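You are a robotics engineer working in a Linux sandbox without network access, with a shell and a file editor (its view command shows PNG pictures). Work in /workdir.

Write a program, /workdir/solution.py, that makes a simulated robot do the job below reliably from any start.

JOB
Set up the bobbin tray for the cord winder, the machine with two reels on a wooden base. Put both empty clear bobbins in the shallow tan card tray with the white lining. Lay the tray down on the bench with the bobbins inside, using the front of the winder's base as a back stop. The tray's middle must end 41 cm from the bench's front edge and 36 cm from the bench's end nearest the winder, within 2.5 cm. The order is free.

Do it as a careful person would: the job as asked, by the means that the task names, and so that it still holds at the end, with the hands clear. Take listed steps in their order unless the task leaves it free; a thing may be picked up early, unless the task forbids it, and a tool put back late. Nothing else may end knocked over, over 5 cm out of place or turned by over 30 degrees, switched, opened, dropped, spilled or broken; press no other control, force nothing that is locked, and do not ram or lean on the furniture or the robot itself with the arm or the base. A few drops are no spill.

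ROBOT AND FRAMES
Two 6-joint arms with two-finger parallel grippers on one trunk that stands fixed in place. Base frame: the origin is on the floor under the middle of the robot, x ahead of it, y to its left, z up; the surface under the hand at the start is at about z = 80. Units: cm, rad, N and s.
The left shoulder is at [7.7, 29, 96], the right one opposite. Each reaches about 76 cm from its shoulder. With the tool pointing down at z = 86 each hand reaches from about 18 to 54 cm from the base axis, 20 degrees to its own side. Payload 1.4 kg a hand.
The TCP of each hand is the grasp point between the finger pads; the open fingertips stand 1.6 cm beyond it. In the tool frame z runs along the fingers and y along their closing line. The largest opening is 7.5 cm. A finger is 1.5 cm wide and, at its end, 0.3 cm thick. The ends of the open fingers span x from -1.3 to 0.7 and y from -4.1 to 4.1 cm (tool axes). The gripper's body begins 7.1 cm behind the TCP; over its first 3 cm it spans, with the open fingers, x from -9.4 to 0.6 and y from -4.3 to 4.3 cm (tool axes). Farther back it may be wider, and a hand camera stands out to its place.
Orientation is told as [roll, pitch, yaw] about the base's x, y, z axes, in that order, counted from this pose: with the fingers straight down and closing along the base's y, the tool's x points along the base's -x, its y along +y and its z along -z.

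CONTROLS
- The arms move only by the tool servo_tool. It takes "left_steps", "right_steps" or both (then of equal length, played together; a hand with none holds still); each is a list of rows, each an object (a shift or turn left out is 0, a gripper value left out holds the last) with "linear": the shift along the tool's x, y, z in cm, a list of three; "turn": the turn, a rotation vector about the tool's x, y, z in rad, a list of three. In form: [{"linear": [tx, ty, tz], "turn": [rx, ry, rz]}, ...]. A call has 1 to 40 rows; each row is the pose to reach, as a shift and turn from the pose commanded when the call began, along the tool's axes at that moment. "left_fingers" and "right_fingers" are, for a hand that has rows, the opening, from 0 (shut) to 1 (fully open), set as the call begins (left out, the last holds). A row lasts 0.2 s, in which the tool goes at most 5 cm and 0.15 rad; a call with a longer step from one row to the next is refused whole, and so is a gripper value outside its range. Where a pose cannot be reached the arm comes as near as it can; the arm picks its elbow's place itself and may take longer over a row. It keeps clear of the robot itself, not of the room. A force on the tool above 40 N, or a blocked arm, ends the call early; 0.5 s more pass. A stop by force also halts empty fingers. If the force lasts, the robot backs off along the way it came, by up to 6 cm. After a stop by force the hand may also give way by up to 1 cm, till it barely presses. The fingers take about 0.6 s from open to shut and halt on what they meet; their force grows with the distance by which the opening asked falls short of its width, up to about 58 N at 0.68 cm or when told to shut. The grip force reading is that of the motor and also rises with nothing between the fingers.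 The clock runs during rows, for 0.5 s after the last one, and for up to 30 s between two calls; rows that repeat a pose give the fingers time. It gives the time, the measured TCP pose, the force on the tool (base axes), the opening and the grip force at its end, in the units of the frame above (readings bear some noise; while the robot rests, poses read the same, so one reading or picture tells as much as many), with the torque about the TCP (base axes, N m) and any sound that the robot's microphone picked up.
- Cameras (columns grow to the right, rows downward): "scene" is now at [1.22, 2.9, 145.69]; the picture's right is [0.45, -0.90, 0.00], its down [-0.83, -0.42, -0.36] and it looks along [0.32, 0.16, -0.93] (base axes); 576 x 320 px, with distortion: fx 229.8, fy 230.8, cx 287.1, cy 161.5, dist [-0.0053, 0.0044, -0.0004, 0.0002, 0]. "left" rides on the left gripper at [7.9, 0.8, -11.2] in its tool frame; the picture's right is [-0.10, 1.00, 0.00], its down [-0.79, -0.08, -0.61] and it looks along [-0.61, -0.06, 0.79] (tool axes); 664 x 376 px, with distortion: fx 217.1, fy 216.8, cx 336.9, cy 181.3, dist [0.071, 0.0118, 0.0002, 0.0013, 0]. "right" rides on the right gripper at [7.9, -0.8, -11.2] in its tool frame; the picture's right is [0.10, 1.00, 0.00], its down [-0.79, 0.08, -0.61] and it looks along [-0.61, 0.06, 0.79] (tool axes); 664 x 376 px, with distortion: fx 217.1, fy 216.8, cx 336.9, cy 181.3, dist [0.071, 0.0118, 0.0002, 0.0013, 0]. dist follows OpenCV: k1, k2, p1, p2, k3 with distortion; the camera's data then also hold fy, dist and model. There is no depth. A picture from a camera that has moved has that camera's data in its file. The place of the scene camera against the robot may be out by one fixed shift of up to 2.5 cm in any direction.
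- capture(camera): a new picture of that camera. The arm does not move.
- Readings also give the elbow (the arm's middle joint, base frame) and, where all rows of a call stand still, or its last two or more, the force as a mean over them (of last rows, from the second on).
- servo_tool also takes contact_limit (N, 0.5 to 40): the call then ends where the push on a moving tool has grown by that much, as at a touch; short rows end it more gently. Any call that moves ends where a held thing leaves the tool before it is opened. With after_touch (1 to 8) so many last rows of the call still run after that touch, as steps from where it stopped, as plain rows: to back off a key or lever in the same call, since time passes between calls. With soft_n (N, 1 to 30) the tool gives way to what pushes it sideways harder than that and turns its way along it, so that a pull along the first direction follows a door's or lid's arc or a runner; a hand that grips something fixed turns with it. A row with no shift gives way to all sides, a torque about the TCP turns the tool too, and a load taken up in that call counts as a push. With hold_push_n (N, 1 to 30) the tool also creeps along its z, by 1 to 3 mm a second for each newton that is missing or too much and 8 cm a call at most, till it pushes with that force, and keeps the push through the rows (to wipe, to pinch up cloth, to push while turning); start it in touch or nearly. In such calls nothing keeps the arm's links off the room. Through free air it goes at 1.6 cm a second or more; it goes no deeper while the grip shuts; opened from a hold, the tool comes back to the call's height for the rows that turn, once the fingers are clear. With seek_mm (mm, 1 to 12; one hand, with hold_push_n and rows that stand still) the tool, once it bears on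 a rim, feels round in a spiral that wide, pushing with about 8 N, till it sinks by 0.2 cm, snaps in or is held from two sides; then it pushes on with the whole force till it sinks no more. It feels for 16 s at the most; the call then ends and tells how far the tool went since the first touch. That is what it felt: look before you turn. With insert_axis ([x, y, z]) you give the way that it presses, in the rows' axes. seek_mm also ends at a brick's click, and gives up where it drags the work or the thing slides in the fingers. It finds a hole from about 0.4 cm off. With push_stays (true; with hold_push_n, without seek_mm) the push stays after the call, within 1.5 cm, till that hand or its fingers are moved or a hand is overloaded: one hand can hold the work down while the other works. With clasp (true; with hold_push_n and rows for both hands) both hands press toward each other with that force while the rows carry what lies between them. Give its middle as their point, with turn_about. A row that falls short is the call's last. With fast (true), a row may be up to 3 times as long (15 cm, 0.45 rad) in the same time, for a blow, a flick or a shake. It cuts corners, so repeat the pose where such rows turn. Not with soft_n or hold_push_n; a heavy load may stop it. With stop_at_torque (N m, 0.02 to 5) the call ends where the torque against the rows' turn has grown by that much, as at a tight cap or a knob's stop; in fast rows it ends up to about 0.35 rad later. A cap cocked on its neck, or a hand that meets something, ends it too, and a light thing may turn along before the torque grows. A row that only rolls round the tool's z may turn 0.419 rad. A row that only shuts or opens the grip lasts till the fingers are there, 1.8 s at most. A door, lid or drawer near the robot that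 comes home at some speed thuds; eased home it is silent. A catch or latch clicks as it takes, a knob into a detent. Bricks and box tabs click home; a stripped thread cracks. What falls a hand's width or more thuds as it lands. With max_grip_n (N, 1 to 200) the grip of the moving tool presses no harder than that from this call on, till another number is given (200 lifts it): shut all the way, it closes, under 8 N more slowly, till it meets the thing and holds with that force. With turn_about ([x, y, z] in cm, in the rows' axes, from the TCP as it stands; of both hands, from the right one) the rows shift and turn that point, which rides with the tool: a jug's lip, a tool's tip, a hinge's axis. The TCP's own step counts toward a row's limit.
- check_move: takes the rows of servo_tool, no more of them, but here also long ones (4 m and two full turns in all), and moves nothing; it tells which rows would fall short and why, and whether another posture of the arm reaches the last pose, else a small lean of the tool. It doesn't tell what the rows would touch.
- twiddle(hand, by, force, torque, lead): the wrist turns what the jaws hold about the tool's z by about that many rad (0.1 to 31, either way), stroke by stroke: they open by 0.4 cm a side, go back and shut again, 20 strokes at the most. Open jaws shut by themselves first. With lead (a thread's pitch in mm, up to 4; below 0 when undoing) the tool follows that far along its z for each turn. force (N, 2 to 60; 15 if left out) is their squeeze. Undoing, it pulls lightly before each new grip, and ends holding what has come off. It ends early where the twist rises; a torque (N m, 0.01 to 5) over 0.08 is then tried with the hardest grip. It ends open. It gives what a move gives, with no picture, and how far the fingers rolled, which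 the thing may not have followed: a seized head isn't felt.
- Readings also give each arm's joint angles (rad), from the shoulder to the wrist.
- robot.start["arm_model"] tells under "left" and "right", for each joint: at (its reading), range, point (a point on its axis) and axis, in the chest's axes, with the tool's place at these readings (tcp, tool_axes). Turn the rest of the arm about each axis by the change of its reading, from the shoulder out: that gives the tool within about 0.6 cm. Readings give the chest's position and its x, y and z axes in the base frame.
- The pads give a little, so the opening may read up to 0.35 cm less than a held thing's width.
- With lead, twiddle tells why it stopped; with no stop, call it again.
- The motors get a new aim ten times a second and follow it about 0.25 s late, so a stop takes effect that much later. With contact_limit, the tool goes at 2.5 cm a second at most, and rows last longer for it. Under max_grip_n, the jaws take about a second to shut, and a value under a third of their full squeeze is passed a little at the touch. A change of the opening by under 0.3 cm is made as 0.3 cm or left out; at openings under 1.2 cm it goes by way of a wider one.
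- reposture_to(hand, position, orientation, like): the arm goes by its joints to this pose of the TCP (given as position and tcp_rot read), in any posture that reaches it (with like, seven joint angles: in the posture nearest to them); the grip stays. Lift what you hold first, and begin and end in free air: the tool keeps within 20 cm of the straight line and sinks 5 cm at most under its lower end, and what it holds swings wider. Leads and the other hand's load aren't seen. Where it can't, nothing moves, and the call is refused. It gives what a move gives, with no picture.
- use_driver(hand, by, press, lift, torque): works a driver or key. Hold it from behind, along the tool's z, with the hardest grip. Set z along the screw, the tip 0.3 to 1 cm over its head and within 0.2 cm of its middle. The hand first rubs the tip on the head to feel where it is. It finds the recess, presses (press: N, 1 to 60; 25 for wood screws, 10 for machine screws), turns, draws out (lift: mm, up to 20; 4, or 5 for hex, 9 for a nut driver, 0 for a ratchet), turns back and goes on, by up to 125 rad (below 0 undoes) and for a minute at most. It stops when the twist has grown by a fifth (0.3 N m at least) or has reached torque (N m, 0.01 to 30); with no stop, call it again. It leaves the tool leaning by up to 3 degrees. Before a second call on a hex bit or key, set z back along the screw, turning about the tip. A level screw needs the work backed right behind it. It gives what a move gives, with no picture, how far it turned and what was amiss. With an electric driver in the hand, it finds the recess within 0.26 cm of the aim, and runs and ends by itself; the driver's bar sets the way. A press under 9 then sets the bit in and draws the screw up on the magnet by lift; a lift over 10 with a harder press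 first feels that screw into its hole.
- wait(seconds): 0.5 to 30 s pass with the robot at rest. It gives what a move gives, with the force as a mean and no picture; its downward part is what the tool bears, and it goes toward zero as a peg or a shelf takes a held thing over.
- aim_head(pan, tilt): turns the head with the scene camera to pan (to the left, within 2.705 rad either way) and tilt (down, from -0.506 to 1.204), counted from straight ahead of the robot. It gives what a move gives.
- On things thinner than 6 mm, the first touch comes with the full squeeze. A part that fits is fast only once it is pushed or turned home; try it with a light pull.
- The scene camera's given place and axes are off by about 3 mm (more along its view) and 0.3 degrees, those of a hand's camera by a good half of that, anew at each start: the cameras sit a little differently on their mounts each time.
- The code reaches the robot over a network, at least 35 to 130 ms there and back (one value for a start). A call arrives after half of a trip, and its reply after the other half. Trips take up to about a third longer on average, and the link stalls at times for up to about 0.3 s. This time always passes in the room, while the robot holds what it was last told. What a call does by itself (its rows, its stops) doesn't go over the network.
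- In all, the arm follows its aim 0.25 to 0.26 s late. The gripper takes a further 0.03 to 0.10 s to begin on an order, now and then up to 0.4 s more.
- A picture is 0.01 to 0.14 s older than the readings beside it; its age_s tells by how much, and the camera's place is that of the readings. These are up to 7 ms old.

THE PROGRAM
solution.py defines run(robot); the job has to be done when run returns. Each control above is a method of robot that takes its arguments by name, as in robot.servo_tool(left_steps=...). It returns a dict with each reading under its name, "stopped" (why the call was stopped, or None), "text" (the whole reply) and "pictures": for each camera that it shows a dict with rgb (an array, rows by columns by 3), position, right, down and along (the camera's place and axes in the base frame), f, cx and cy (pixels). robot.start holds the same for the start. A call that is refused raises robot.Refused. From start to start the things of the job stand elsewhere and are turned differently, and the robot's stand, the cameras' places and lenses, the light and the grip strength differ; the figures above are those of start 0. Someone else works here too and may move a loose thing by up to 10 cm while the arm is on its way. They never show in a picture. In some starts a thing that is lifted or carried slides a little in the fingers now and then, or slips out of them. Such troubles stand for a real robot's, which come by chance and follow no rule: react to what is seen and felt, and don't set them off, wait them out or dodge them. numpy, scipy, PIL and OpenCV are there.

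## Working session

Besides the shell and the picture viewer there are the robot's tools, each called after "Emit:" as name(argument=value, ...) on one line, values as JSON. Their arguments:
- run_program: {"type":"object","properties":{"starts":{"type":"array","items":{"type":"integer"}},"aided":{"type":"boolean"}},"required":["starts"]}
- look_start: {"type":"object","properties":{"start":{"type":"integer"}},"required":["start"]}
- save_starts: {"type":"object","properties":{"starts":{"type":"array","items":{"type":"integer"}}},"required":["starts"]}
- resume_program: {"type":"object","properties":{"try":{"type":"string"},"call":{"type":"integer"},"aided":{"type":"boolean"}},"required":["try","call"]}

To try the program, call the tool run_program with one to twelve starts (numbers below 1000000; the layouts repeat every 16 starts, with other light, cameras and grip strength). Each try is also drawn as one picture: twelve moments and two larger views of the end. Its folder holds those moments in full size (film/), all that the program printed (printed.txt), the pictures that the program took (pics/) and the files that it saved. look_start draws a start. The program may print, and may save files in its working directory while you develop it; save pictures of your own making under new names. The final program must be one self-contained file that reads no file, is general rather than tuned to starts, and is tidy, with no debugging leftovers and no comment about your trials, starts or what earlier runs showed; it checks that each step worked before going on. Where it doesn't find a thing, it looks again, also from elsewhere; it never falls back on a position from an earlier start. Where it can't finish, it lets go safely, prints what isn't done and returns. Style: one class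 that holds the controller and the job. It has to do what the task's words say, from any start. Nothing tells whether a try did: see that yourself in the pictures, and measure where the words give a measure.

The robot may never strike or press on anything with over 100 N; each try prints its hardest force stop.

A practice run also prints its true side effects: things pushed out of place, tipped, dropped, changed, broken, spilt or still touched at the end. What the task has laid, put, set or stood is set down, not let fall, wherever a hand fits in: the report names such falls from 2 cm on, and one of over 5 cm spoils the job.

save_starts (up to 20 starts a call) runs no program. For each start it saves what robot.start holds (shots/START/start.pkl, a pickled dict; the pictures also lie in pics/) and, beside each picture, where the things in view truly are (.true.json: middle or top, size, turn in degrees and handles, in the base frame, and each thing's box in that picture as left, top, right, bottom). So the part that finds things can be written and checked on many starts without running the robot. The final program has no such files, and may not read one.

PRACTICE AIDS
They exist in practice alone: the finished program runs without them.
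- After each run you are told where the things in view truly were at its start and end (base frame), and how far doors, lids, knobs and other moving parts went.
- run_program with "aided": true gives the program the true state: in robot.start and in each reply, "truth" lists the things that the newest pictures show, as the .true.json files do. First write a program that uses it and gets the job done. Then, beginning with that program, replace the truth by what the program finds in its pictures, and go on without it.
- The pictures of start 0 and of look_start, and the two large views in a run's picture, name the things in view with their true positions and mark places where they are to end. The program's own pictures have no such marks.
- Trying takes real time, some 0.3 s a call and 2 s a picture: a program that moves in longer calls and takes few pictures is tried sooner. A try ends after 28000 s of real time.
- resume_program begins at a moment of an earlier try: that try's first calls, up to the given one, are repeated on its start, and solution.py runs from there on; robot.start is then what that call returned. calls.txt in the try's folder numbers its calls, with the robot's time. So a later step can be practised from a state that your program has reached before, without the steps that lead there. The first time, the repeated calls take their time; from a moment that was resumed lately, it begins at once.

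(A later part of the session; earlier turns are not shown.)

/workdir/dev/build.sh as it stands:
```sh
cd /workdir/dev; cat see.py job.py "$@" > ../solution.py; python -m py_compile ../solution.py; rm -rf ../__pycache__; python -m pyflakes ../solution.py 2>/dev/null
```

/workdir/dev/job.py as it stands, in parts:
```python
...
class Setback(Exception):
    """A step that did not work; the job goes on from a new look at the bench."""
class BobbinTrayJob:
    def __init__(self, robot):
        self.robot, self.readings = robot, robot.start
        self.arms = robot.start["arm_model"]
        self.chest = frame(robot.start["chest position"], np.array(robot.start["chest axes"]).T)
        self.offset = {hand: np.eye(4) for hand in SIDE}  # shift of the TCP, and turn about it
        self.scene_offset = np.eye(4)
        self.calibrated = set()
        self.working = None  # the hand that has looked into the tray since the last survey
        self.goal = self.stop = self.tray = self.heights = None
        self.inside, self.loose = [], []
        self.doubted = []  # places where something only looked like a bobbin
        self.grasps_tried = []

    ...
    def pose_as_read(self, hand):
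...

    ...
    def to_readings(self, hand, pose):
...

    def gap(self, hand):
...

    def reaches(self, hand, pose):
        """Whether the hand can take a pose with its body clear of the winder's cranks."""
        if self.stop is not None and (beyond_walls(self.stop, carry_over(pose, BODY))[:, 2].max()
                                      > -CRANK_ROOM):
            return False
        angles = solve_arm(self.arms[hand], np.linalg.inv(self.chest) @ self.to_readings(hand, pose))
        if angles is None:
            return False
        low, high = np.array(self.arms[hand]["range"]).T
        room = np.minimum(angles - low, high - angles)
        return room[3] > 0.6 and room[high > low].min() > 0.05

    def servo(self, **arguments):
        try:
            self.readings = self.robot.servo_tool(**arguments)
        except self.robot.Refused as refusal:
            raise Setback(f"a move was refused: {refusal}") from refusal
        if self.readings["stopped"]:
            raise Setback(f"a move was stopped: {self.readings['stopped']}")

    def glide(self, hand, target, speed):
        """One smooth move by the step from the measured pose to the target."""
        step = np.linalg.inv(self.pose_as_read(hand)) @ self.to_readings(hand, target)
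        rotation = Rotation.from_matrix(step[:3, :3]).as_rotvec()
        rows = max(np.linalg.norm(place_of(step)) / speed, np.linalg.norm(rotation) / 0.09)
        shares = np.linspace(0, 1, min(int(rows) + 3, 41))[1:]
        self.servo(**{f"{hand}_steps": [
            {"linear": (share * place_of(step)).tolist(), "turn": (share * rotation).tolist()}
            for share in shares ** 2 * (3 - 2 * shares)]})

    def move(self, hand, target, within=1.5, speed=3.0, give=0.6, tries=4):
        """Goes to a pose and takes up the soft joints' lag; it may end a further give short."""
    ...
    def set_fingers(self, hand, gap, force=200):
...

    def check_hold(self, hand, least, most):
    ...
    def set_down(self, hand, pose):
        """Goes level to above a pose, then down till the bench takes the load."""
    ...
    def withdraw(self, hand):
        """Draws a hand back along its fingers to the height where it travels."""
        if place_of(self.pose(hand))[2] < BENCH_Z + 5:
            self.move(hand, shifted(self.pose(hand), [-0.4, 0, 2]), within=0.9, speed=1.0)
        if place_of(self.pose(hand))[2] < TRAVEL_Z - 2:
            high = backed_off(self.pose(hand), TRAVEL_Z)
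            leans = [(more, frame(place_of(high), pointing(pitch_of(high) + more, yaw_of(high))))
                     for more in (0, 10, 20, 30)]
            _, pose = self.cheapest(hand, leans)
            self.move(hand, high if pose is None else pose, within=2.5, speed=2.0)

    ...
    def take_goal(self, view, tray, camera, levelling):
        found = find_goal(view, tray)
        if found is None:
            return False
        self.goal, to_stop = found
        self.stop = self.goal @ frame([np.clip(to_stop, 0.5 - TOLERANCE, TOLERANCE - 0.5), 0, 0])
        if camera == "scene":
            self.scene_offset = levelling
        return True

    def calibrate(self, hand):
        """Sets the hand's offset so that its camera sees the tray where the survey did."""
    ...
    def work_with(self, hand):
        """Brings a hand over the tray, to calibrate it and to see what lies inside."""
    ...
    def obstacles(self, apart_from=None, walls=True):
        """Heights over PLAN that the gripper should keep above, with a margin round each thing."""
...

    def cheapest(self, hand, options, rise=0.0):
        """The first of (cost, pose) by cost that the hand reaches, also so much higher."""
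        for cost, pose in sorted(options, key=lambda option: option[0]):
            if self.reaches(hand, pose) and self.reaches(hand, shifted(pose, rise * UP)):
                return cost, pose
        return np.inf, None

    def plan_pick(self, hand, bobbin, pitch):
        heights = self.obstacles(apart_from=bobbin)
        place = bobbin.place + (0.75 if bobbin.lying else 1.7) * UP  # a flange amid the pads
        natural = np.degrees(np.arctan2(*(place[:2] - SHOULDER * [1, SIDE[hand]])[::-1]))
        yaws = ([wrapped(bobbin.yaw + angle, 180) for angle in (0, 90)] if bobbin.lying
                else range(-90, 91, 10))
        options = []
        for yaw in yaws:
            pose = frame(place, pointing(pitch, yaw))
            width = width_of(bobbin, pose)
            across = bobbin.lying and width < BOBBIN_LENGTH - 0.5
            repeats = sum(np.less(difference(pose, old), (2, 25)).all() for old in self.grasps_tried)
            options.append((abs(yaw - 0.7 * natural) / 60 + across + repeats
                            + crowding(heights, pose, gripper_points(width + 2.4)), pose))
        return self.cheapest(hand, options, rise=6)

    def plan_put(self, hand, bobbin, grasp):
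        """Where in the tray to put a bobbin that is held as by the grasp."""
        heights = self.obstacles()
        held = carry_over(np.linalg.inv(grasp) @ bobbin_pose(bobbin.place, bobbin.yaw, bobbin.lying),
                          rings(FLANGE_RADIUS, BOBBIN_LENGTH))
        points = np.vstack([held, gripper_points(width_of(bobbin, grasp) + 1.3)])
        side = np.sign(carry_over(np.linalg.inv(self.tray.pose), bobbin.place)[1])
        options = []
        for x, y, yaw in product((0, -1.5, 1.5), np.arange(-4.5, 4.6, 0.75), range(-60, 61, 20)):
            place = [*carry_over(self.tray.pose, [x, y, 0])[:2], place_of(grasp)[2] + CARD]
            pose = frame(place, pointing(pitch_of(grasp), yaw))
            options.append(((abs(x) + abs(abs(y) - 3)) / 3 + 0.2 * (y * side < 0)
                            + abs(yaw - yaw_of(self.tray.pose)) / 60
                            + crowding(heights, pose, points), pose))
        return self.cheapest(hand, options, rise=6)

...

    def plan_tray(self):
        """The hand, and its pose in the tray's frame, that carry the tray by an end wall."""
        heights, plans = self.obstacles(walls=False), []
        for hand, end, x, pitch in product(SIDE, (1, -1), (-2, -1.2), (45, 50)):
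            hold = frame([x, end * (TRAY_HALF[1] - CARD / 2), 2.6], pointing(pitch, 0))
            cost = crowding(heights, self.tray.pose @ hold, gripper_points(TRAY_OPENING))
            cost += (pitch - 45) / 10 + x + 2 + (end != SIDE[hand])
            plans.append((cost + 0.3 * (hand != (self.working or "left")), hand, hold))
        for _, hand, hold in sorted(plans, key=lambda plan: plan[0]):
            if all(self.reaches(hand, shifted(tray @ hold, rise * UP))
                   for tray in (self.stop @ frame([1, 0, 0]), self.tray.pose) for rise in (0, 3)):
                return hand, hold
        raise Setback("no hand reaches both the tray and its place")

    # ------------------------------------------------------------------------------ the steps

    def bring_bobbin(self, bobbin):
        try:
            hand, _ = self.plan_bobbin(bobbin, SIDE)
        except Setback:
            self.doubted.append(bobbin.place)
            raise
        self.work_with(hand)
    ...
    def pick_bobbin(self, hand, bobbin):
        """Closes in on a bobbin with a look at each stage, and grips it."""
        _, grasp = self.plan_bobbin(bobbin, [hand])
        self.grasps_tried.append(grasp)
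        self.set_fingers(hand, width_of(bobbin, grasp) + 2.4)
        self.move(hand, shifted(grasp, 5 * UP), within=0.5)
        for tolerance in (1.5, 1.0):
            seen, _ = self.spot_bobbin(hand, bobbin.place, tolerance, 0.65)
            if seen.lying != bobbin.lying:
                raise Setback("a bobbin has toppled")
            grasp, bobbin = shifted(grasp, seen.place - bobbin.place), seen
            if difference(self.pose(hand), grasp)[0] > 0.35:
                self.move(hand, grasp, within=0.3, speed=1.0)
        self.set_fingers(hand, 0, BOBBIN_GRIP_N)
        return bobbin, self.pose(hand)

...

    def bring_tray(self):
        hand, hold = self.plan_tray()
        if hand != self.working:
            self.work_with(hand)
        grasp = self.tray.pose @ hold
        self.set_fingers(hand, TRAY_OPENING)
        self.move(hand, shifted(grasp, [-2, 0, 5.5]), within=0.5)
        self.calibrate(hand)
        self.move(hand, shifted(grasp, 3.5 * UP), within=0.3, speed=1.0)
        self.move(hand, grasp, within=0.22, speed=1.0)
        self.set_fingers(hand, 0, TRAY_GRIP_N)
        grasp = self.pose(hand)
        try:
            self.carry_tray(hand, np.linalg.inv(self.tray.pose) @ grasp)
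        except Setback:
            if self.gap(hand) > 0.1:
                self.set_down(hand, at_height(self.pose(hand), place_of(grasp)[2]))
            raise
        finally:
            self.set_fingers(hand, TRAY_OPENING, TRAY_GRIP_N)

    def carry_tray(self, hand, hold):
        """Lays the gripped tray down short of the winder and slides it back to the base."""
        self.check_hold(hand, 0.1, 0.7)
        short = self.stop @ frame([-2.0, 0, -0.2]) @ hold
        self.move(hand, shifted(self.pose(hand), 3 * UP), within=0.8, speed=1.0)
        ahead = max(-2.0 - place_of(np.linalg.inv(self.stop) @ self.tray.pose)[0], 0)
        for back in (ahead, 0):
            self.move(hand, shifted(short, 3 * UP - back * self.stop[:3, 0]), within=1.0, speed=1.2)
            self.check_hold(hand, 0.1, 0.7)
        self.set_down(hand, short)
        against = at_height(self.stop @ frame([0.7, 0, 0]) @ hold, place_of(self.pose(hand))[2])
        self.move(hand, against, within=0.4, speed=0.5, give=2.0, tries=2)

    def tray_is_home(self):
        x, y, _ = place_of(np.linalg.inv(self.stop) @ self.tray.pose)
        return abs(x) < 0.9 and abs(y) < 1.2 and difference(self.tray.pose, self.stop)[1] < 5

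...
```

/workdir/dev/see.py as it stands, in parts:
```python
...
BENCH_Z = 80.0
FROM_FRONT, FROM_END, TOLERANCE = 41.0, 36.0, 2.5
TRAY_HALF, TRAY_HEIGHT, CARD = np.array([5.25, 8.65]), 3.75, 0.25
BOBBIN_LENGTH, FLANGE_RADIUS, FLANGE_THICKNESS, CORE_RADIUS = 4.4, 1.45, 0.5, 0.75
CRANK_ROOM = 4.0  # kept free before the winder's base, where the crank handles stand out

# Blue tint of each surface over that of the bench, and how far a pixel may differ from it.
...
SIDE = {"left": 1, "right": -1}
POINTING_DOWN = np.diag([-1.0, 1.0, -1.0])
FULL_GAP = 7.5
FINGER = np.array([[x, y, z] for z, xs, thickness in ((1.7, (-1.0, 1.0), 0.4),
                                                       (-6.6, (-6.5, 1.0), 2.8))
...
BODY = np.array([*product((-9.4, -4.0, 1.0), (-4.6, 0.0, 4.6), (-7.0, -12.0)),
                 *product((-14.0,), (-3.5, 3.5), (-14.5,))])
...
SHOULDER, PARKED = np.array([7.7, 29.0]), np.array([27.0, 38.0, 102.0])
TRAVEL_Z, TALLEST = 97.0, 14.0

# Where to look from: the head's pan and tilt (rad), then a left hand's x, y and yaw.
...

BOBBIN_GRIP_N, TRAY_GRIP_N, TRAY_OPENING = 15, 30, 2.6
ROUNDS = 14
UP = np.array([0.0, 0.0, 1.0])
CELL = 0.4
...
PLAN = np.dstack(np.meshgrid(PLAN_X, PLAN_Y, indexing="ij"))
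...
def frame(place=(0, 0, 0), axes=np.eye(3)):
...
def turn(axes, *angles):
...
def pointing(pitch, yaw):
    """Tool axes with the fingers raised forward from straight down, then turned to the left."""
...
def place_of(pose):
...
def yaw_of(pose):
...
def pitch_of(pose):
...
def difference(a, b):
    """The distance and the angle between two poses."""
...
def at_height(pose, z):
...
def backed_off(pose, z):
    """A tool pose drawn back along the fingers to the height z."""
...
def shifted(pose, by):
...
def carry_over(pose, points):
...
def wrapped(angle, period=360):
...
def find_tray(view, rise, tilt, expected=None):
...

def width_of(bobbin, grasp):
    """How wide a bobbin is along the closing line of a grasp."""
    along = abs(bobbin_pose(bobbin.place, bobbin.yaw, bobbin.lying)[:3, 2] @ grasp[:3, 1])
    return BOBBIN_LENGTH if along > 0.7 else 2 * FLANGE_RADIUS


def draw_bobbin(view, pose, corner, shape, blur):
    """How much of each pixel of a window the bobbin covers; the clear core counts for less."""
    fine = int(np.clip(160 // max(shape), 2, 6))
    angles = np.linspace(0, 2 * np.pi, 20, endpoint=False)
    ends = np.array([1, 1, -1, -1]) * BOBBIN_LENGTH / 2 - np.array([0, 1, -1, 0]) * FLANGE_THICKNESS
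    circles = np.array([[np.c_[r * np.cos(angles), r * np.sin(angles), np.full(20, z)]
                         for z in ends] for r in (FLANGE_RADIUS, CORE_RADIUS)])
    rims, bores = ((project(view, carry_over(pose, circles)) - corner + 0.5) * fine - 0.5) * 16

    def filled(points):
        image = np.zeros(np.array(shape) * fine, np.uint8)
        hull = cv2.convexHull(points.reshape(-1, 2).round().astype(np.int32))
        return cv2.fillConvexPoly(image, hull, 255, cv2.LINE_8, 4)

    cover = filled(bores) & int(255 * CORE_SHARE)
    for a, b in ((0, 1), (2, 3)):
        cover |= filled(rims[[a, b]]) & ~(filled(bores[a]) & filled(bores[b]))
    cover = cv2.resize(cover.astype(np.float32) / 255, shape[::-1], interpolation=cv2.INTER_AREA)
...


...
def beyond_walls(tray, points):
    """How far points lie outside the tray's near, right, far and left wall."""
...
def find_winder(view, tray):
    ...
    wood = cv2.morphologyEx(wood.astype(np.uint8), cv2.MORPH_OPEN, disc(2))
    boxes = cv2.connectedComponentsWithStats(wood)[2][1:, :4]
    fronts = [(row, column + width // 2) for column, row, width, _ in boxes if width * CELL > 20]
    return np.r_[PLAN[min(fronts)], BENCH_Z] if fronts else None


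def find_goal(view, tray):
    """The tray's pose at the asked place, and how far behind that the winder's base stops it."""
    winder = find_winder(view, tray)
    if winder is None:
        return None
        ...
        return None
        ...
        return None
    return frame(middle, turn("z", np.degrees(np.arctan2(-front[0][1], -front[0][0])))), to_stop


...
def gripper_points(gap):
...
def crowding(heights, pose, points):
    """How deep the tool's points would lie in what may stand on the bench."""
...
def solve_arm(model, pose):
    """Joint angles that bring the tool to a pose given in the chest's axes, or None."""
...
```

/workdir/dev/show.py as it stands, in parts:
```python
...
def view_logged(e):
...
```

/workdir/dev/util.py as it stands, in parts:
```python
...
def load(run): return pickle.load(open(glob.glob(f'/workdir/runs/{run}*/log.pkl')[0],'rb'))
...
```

```bash
cd /workdir/dev; python - <<'E'
s=open('see.py').read()
def rep(a,b):
    global s
    assert s.count(a)==1,(s.count(a),a)
    s=s.replace(a,b)
rep("""CRANK_ROOM = 4.0  # kept free before the winder's base, where the crank handles stand out
""","""# The crank handles need so much room before the winder's base, except this near to its middle.
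CRANK_ROOM, BETWEEN_CRANKS = 4.0, 8.0
""")
a=s.index("def width_of("); b=s.index("def draw_bobbin")
s=s[:a]+'''def width_of(bobbin):
    """A bobbin's width between the fingers: across a flange, or end to end if it lies."""
    return BOBBIN_LENGTH if bobbin.lying else 2 * FLANGE_RADIUS


'''+s[b:]
rep("""    boxes = cv2.connectedComponentsWithStats(wood)[2][1:, :4]
    fronts = [(row, column + width // 2) for column, row, width, _ in boxes if width * CELL > 20]
    return np.r_[PLAN[min(fronts)], BENCH_Z] if fronts else None
""","""    _, labels, boxes, _ = cv2.connectedComponentsWithStats(wood)
    wide = [label for label in range(1, len(boxes)) if boxes[label, cv2.CC_STAT_WIDTH] * CELL > 20]
    if not wide:
        return None
    x, y = PLAN[labels == min(wide, key=lambda label: boxes[label, cv2.CC_STAT_TOP])].T
    front = y[x < x.min() + 4]
    return np.array([x.min(), (front.min() + front.max()) / 2, BENCH_Z])
""")
rep("""    \"\"\"The tray's pose at the asked place, and how far behind that the winder's base stops it.\"\"\"
""","""    \"\"\"The tray's pose at the asked place and against the base, and the winder's place.\"\"\"
""")
rep("""    return frame(middle, turn("z", np.degrees(np.arctan2(-front[0][1], -front[0][0])))), to_stop
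""","""    goal = frame(middle, turn("z", np.degrees(np.arctan2(-front[0][1], -front[0][0]))))
    return goal, goal @ frame([np.clip(to_stop, 0.5 - TOLERANCE, TOLERANCE - 0.5), 0, 0]), winder
""")
rep("TRAVEL_Z, TALLEST = 97.0, 14.0\n","TRAVEL_Z, TALLEST, EASY_X = 97.0, 14.0, 42.0\n")
open('see.py','w').write(s)

s=open('job.py').read()
rep("self.goal = self.stop = self.tray","self.goal = self.stop = self.winder = self.tray")
a=s.index("    def reaches("); b=s.index("    def servo(")
s=s[:a]+'''    def step_to(self, hand, pose):
        """The shift and the turn, in the tool's axes, from the measured pose to another."""
        step = np.linalg.inv(self.pose_as_read(hand)) @ self.to_readings(hand, pose)
        return place_of(step), Rotation.from_matrix(step[:3, :3]).as_rotvec()

    def near_cranks(self, pose):
        body = carry_over(pose, BODY)
        room = CRANK_ROOM * (np.abs(body[:, 1] - self.winder[1]) > BETWEEN_CRANKS)
        return (beyond_walls(self.stop, body)[:, 2] + room).max() > 0

    def reaches(self, hand, *poses):
        """Whether the hand takes these poses with ease, clear of the winder and of the trunk."""
        low, high = np.array(self.arms[hand]["range"]).T
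        for pose in poses:
            if self.winder is not None and self.near_cranks(pose):
                return False
            angles = solve_arm(self.arms[hand],
                               np.linalg.inv(self.chest) @ self.to_readings(hand, pose))
            if (angles is None or angles[ELBOW] < low[ELBOW] + 0.6
                    or np.minimum(angles - low, high - angles)[high > low].min() < 0.05):
                return False
        steps = [self.step_to(hand, shifted(pose, [-1.2, 0, 0])) for pose in poses]
        verdict = self.robot.check_move(**{f"{hand}_steps": [
            {"linear": shift.tolist(), "turn": rotation.tolist()} for shift, rotation in steps]})
        return "fall short" not in verdict["text"]

'''+s[b:]
rep("""        step = np.linalg.inv(self.pose_as_read(hand)) @ self.to_readings(hand, target)
        rotation = Rotation.from_matrix(step[:3, :3]).as_rotvec()
        rows = max(np.linalg.norm(place_of(step)) / speed, np.linalg.norm(rotation) / 0.09)
""","""        shift, rotation = self.step_to(hand, target)
        rows = max(np.linalg.norm(shift) / speed, np.linalg.norm(rotation) / 0.09)
""")
rep("(share * place_of(step)).tolist()","(share * shift).tolist()")
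rep("""            high = backed_off(self.pose(hand), TRAVEL_Z)
            leans = [(more, frame(place_of(high), pointing(pitch_of(high) + more, yaw_of(high))))
                     for more in (0, 10, 20, 30)]
""","""            high = backed_off(self.pose(hand), TRAVEL_Z)
            high[0, 3] = max(high[0, 3], PARKED[0])
            leans = [(abs(more), frame(place_of(high), pointing(pitch_of(high) + more, yaw_of(high))))
                     for more in (0, 10, -10, 20, 30)]
""")
rep("""        self.goal, to_stop = found
        self.stop = self.goal @ frame([np.clip(to_stop, 0.5 - TOLERANCE, TOLERANCE - 0.5), 0, 0])
""","""        self.goal, self.stop, self.winder = found
""")
a=s.index("    def cheapest("); b=s.index("    def plan_put(")
s=s[:a]+'''    def cheapest(self, hand, options, rises=(0,)):
        """The first of (cost, pose) by cost that the hand reaches, raised by each of the rises."""
        for cost, pose in sorted(options, key=lambda option: option[0]):
            if self.reaches(hand, *(shifted(pose, rise * UP) for rise in rises)):
                return cost, pose
        return np.inf, None

    def repeats(self, grasp, distance, angle):
        """How many grasps like this one were tried before."""
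        return sum(np.less(difference(grasp, old), (distance, angle)).all() for old in self.grasps)

    def plan_pick(self, hand, bobbin, pitch):
        heights = self.obstacles(apart_from=bobbin)
        place = bobbin.place + (0.75 if bobbin.lying else 1.7) * UP  # a flange amid the pads
        natural = np.degrees(np.arctan2(*(place[:2] - SHOULDER * [1, SIDE[hand]])[::-1]))
        yaws = wrapped(bobbin.yaw + np.array([0, 180])) if bobbin.lying else range(-90, 91, 10)
        points, options = gripper_points(width_of(bobbin) + 2.4), []
        for yaw in yaws:
            pose = frame(place, pointing(pitch, yaw))
            options.append((abs(yaw - 0.7 * natural) / 60 + self.repeats(pose, 2, 25)
                            + crowding(heights, pose, points), pose))
        return self.cheapest(hand, options, rises=(6, 0))

'''+s[b:]
s=s.replace("self.grasps_tried","self.grasps").replace("width_of(bobbin, grasp)","width_of(bobbin)")
rep("return self.cheapest(hand, options, rise=6)","return self.cheapest(hand, options, rises=(6, 0))")
a=s.index("    def plan_tray("); b=s.index("    # ------------------------------------------------------------------------------ the steps")
s=s[:a]+'''    def plan_tray(self):
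        """A hand, its grasp of an end wall, and the place to which it can carry the tray so."""
        heights, plans = self.obstacles(walls=False), []
        for hand, end, x, pitch in product(SIDE, (1, -1), (-2, -0.5), (25, 35, 40, 45, 50)):
            hold = frame([x, end * (TRAY_HALF[1] - CARD / 2), 2.6], pointing(pitch, 0))
            grasp = self.tray.pose @ hold
            cost = (crowding(heights, grasp, gripper_points(TRAY_OPENING)) + abs(pitch - 41) / 10
                    + (x + 2) / 3 + (end != SIDE[hand]) + (hand == "right") / 2)
            plans.append((cost + self.repeats(grasp, 3, 3), hand, hold))
        on_the_way = self.stop @ frame([EASY_X - place_of(self.stop)[0], 0, 0])
        for place in (self.stop, on_the_way):
            for _, hand, hold in sorted(plans, key=lambda plan: plan[0]):
                grasp, put = self.tray.pose @ hold, place @ frame([1, 0, 0]) @ hold
                if self.reaches(hand, grasp, shifted(grasp, 3 * UP), shifted(put, 3 * UP), put):
                    return hand, grasp, place
        raise Setback("no hand reaches both the tray and its place")

'''+s[b:]
a=s.index("    def bring_tray("); b=s.index("    def tray_is_home(")
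s=s[:a]+'''    def bring_tray(self):
        hand, grasp, place = self.plan_tray()
        self.work_with(hand)
        self.set_fingers(hand, TRAY_OPENING)
        self.move(hand, shifted(grasp, [-2, 0, 5.5]), within=0.5)
        self.calibrate(hand)
        self.grasps.append(grasp)
        self.move(hand, shifted(grasp, 3.5 * UP), within=0.3, speed=1.0)
        self.move(hand, grasp, within=0.22, speed=1.0)
        self.set_fingers(hand, 0, TRAY_GRIP_N)
        grasp = self.pose(hand)
        try:
            self.carry_tray(hand, np.linalg.inv(self.tray.pose) @ grasp, place)
        except Setback:
            if self.gap(hand) > 0.1:
                self.set_down(hand, at_height(self.pose(hand), place_of(grasp)[2]))
            raise
        finally:
            self.set_fingers(hand, TRAY_OPENING, TRAY_GRIP_N)

    def carry_tray(self, hand, hold, place):
        """Takes the gripped tray sideways, then ahead, lays it down and slides it to its place."""
        self.check_hold(hand, 0.1, 0.7)
        self.move(hand, shifted(self.pose(hand), 3 * UP), within=0.8, speed=1.0)
        for x in (min(place_of(np.linalg.inv(place) @ self.tray.pose)[0], -2), -2):
            self.move(hand, place @ frame([x, 0, 2.8]) @ hold, within=1.0, speed=1.2)
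            self.check_hold(hand, 0.1, 0.7)
        self.set_down(hand, place @ frame([-2, 0, -0.2]) @ hold)
        against = at_height(place @ frame([0.7, 0, 0]) @ hold, place_of(self.pose(hand))[2])
        self.move(hand, against, within=0.4, speed=0.5, give=2.0, tries=2)

'''+s[b:]
rep("""        self.set_fingers(hand, 0, BOBBIN_GRIP_N)
        return bobbin""","""        self.set_fingers(hand, 0, BOBBIN_TOUCH_N)
        self.set_fingers(hand, 0, BOBBIN_GRIP_N)
        return bobbin""")
open('job.py','w').write(s)
s=open('see.py').read()
rep("BOBBIN_GRIP_N, TRAY_GRIP_N, TRAY_OPENING = 15, 30, 2.6","BOBBIN_TOUCH_N, BOBBIN_GRIP_N, TRAY_GRIP_N, TRAY_OPENING = 6, 15, 30, 2.6")
rep("FULL_GAP = 7.5\n","FULL_GAP, ELBOW = 7.5, 3\n")
open('see.py','w').write(s)
E
python - <<'E'
from show import *
for n in ['005_start2','006_start0','006_start3','006_start4','006_start6','006_start7','008_start1','008_start8','011_start9','011_start11']:
    e=load(n)[0]; v=view_logged(e); tr=find_tray(v,1.5,0.1); d=frame([0,0,80-tr.pose[2,3]]); v.camera=d@v.camera; tr.pose=d@tr.pose
    g_,s_,w=find_goal(v,tr.pose); print(n,w-place_of(g_),place_of(s_)-place_of(g_))
E
sh build.sh hook.py sc_drop.py
```

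```text
005_start2 [7.02 7.98 0.  ] [1.77 0.   0.  ]
006_start0 [6.64 8.14 0.  ] [1.19 0.   0.  ]
006_start3 [6.86 8.44 0.  ] [ 1.15 -0.    0.  ]
006_start4 [6.5  8.18 0.  ] [1.17 0.   0.  ]
006_start6 [6.79 8.11 0.  ] [ 1.07 -0.01  0.  ]
006_start7 [7.2  8.33 0.  ] [ 1.55 -0.01  0.  ]
008_start1 [6.66 8.52 0.  ] [0.69 0.   0.  ]
008_start8 [6.57 8.27 0.  ] [1.26 0.   0.  ]
011_start9 [6.69 7.93 0.  ] [ 1.51 -0.01  0.  ]
011_start11 [6.35 8.14 0.  ] [ 1.3  -0.01  0.  ]
```

Emit:
run_program(starts=[10,11,13], aided=true)

```text
start 10: the program ran to its end; ended at 343 s after 306 calls; force stops 0; side effects: none; picture: runs/013_start10/film.png
truly, at the start (base frame, cm): empty bobbin middle [40.8, -22.6, 82.2], turned -104.0 degrees; kraft sample tray top [32.9, -6.9, 80.2], turned -90.0 degrees; empty bobbin middle [41.1, 9.1, 82.2], turned 93.0 degrees; kraft sample tray middle [32.9, -6.9, 81.9], turned -90.0 degrees; packing bench middle [63.8, -70.0, 40.0], turned -90.0 degrees; calculator middle [28.0, 20.0, 81.0], turned -96.0 degrees; rubber stamp middle [40.0, 23.0, 83.9], turned -82.0 degrees; blue cord cone middle [55.5, -30.0, 86.2], turned -90.0 degrees; wrapped ivory spool middle [50.4, -35.7, 81.4], turned 46.0 degrees; bead jar lid middle [54.0, 23.0, 88.9], turned -80.0 degrees; blossom twin pack middle [53.5, -41.1, 81.4], turned -52.0 degrees; wrapped coral spool middle [48.8, -46.4, 81.4], turned 72.0 degrees; bead jar middle [54.0, 23.0, 84.6], turned -80.0 degrees; wrapped lilac spool middle [47.7, -50.9, 81.4], turned 174.0 degrees; camel twin pack middle [60.9, -40.3, 81.4], turned -52.0 degrees; rose twin pack middle [61.9, -41.9, 84.3], turned -167.0 degrees
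truly, at the end (base frame, cm): empty bobbin middle [59.8, -9.6, 82.5], turned -115.0 degrees; kraft sample tray top [60.1, -6.5, 80.2], turned -91.0 degrees; kraft sample tray middle [60.1, -6.5, 81.9], turned -91.0 degrees; packing bench middle [63.8, -70.0, 40.0], turned -90.0 degrees; calculator middle [28.0, 20.0, 81.0], turned -96.0 degrees; rubber stamp middle [40.0, 23.0, 83.9], turned -82.0 degrees; wrapped coral spool middle [48.8, -46.4, 81.4], turned 72.0 degrees; order card middle [30.0, -60.0, 80.0], turned -90.0 degrees; wrapped ivory spool middle [50.4, -35.7, 81.4], turned 46.0 degrees; wrapped lilac spool middle [47.7, -50.9, 81.4], turned 174.0 degrees; bead jar lid middle [54.0, 23.0, 88.9], turned -80.0 degrees; blossom twin pack middle [53.5, -41.1, 81.4], turned -52.0 degrees; blue cord cone middle [55.5, -30.0, 86.2], turned -90.0 degrees; bead jar middle [54.0, 23.0, 84.6], turned -80.0 degrees; clear pack of orange cord middle [53.7, -53.6, 81.5], turned -90.0 degrees; rose twin pack middle [61.9, -41.9, 84.3], turned -167.0 degrees
truly, parts that move: counter reset button slides from 0 (shut) to 2 (open) mm: -0 at the start, -0 to -0 on the way, -0 at the end; supply reel crank turns from 0 (shut) to 360 (open) degrees: 0 at the start, 0 to 0 on the way, 0 at the end; winder crank turns from 0 (shut) to 360 (open) degrees: 0 at the start, 0 to 0 on the way, 0 at the end
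Setback: no bobbin is where one was expected.
Setback: the left hand doesn't hold what it should (gap 0.0 cm).
Setback: the right hand doesn't hold what it should (gap 0.0 cm).
Not done: 1 of the 2 bobbins seen in the tray.

start 11: the program ran to its end; ended at 221 s after 169 calls; force stops 0; side effects: none; picture: runs/013_start11/film.png
truly, at the start (base frame, cm): empty bobbin middle [41.2, -22.8, 82.2], turned -74.0 degrees; kraft sample tray top [33.6, -1.6, 80.2], turned -90.0 degrees; empty bobbin middle [39.0, 14.2, 82.2], turned -14.0 degrees; kraft sample tray middle [33.6, -1.6, 81.9], turned -90.0 degrees; packing bench middle [63.8, -60.0, 40.0], turned -90.0 degrees; order card middle [30.0, -50.0, 80.0], turned -90.0 degrees; calculator middle [28.0, 30.0, 81.0], turned -96.0 degrees; rubber stamp middle [40.0, 33.0, 83.9], turned -82.0 degrees; wrapped lilac spool middle [47.7, -40.9, 81.4], turned 174.0 degrees; marker pen middle [32.0, -70.0, 80.9], turned -90.0 degrees; wrapped dusky rose spool middle [49.9, -54.2, 81.5], turned -17.0 degrees; wrapped coral spool middle [48.8, -36.4, 81.4], turned 72.0 degrees; bead jar lid middle [54.0, 33.0, 88.9], turned -80.0 degrees; clear pack of orange cord middle [53.7, -43.6, 81.5], turned -90.0 degrees; bead jar middle [54.0, 33.0, 84.6], turned -80.0 degrees; wrapped plum spool middle [54.6, -55.4, 81.5], turned -111.0 degrees
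truly, at the end (base frame, cm): empty bobbin middle [63.4, 0.5, 81.7], turned 180.0 degrees; kraft sample tray top [60.1, 3.6, 80.2], turned -90.0 degrees; empty bobbin middle [63.6, 7.8, 82.5], turned -11.0 degrees; kraft sample tray middle [60.2, 3.6, 81.9], turned -90.0 degrees; packing bench middle [63.8, -60.0, 40.0], turned -90.0 degrees; calculator middle [28.0, 30.0, 81.0], turned -96.0 degrees; rubber stamp middle [40.0, 33.0, 83.9], turned -82.0 degrees; order card middle [30.0, -50.0, 80.0], turned -90.0 degrees; wrapped lilac spool middle [47.7, -40.9, 81.4], turned 174.0 degrees; wrapped coral spool middle [48.8, -36.4, 81.4], turned 72.0 degrees; bead jar lid middle [54.0, 33.0, 88.9], turned -80.0 degrees; bead jar middle [54.0, 33.0, 84.6], turned -80.0 degrees; wrapped ivory spool middle [50.4, -25.7, 81.4], turned 46.0 degrees; blossom twin pack middle [53.5, -31.1, 81.4], turned -52.0 degrees; clear pack of orange cord middle [53.7, -43.6, 81.5], turned -90.0 degrees; wrapped dusky rose spool middle [49.9, -54.2, 81.5], turned -17.0 degrees
truly, parts that move: winder crank turns from 0 (shut) to 360 (open) degrees: 0 at the start, 0 to 0 on the way, 0 at the end; counter reset button slides from 0 (shut) to 2 (open) mm: -0 at the start, -0 to -0 on the way, -0 at the end; supply reel crank turns from 0 (shut) to 360 (open) degrees: 0 at the start, 0 to 0 on the way, 0 at the end
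Setback: the right hand doesn't hold what it should (gap 0.0 cm).
Setback: no bobbin is where one was expected.
Setback: the left hand doesn't hold what it should (gap 0.0 cm).
Done: both bobbins are in the tray, 0.9 cm from the asked place.

start 13: the program ran to its end; ended at 341 s after 1094 calls; force stops 0; side effects: none; picture: runs/013_start13/film.png
truly, at the start (base frame, cm): empty bobbin middle [46.7, -24.2, 82.2], turned -45.0 degrees; kraft sample tray top [38.2, -3.0, 80.2], turned -90.0 degrees; empty bobbin middle [49.9, 15.9, 82.2], turned 91.0 degrees; kraft sample tray middle [38.2, -3.0, 81.9], turned -90.0 degrees; packing bench middle [68.8, -70.0, 40.0], turned -90.0 degrees; calculator middle [33.0, 20.0, 81.0], turned -96.0 degrees; order card middle [35.0, -60.0, 80.0], turned -90.0 degrees; rubber stamp middle [45.0, 23.0, 83.9], turned -82.0 degrees; wrapped lilac spool middle [52.7, -50.9, 81.4], turned 174.0 degrees; wrapped coral spool middle [53.8, -46.4, 81.4], turned 72.0 degrees; bead jar lid middle [59.0, 23.0, 88.9], turned -80.0 degrees; wrapped ivory spool middle [55.4, -35.7, 81.4], turned 46.0 degrees; bead jar middle [59.0, 23.0, 84.6], turned -80.0 degrees; blossom twin pack middle [58.5, -41.1, 81.4], turned -52.0 degrees; wrapped dusky rose spool middle [54.9, -64.2, 81.5], turned -17.0 degrees; clear pack of orange cord middle [58.7, -53.6, 81.5], turned -90.0 degrees
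truly, at the end (base frame, cm): empty bobbin middle [37.9, -6.1, 81.7], turned 180.0 degrees; kraft sample tray top [38.1, -3.1, 80.2], turned -90.0 degrees; empty bobbin middle [54.0, 9.7, 81.5], turned 80.0 degrees; kraft sample tray middle [38.1, -3.1, 81.9], turned -90.0 degrees; packing bench middle [68.8, -70.0, 40.0], turned -90.0 degrees; calculator middle [33.0, 20.0, 81.0], turned -96.0 degrees; rubber stamp middle [45.0, 23.0, 83.9], turned -82.0 degrees; order card middle [35.0, -60.0, 80.0], turned -90.0 degrees; wrapped ivory spool middle [55.4, -35.7, 81.4], turned 46.0 degrees; wrapped coral spool middle [53.8, -46.4, 81.4], turned 72.0 degrees; wrapped lilac spool middle [52.7, -50.9, 81.4], turned 174.0 degrees; blue cord cone middle [60.5, -30.0, 86.2], turned -90.0 degrees; blossom twin pack middle [58.5, -41.1, 81.4], turned -52.0 degrees; bead jar lid middle [59.0, 23.0, 88.9], turned -80.0 degrees; bead jar middle [59.0, 23.0, 84.6], turned -80.0 degrees; clear pack of orange cord middle [58.7, -53.6, 81.5], turned -90.0 degrees
truly, parts that move: counter reset button slides from 0 (shut) to 2 (open) mm: -0 at the start, -0 to -0 on the way, -0 at the end; supply reel crank turns from 0 (shut) to 360 (open) degrees: 0 at the start, 0 to 0 on the way, 0 at the end; winder crank turns from 0 (shut) to 360 (open) degrees: 0 at the start, 0 to 0 on the way, 0 at the end; left cone cupboard door turns from 0 (shut) to 108 (open) degrees: 0 at the start, 0 to 0 on the way, 0 at the end
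Setback: the left hand doesn't hold what it should (gap 0.0 cm).
Setback: the right hand doesn't hold what it should (gap 0.0 cm).
Setback: the left hand stayed 4.6 cm short of a pose.
Setback: the left hand stayed 5.5 cm short of a pose.
Setback: the left hand stayed 3.6 cm short of a pose.
Setback: the left hand stayed 5.9 cm short of a pose.
Setback: the left hand stayed 3.5 cm short of a pose.
Setback: the left hand stayed 5.2 cm short of a pose.
Setback: the left hand stayed 4.6 cm short of a pose.
Setback: the left hand stayed 5.7 cm short of a pose.
Setback: the left hand stayed 3.6 cm short of a pose.
Setback: the left hand stayed 5.4 cm short of a pose.
Setback: the left hand stayed 2.3 cm short of a pose.
Not done: 1 of the 2 bobbins seen in the tray.
Not done: the tray is not at its place against the winder's base.
```

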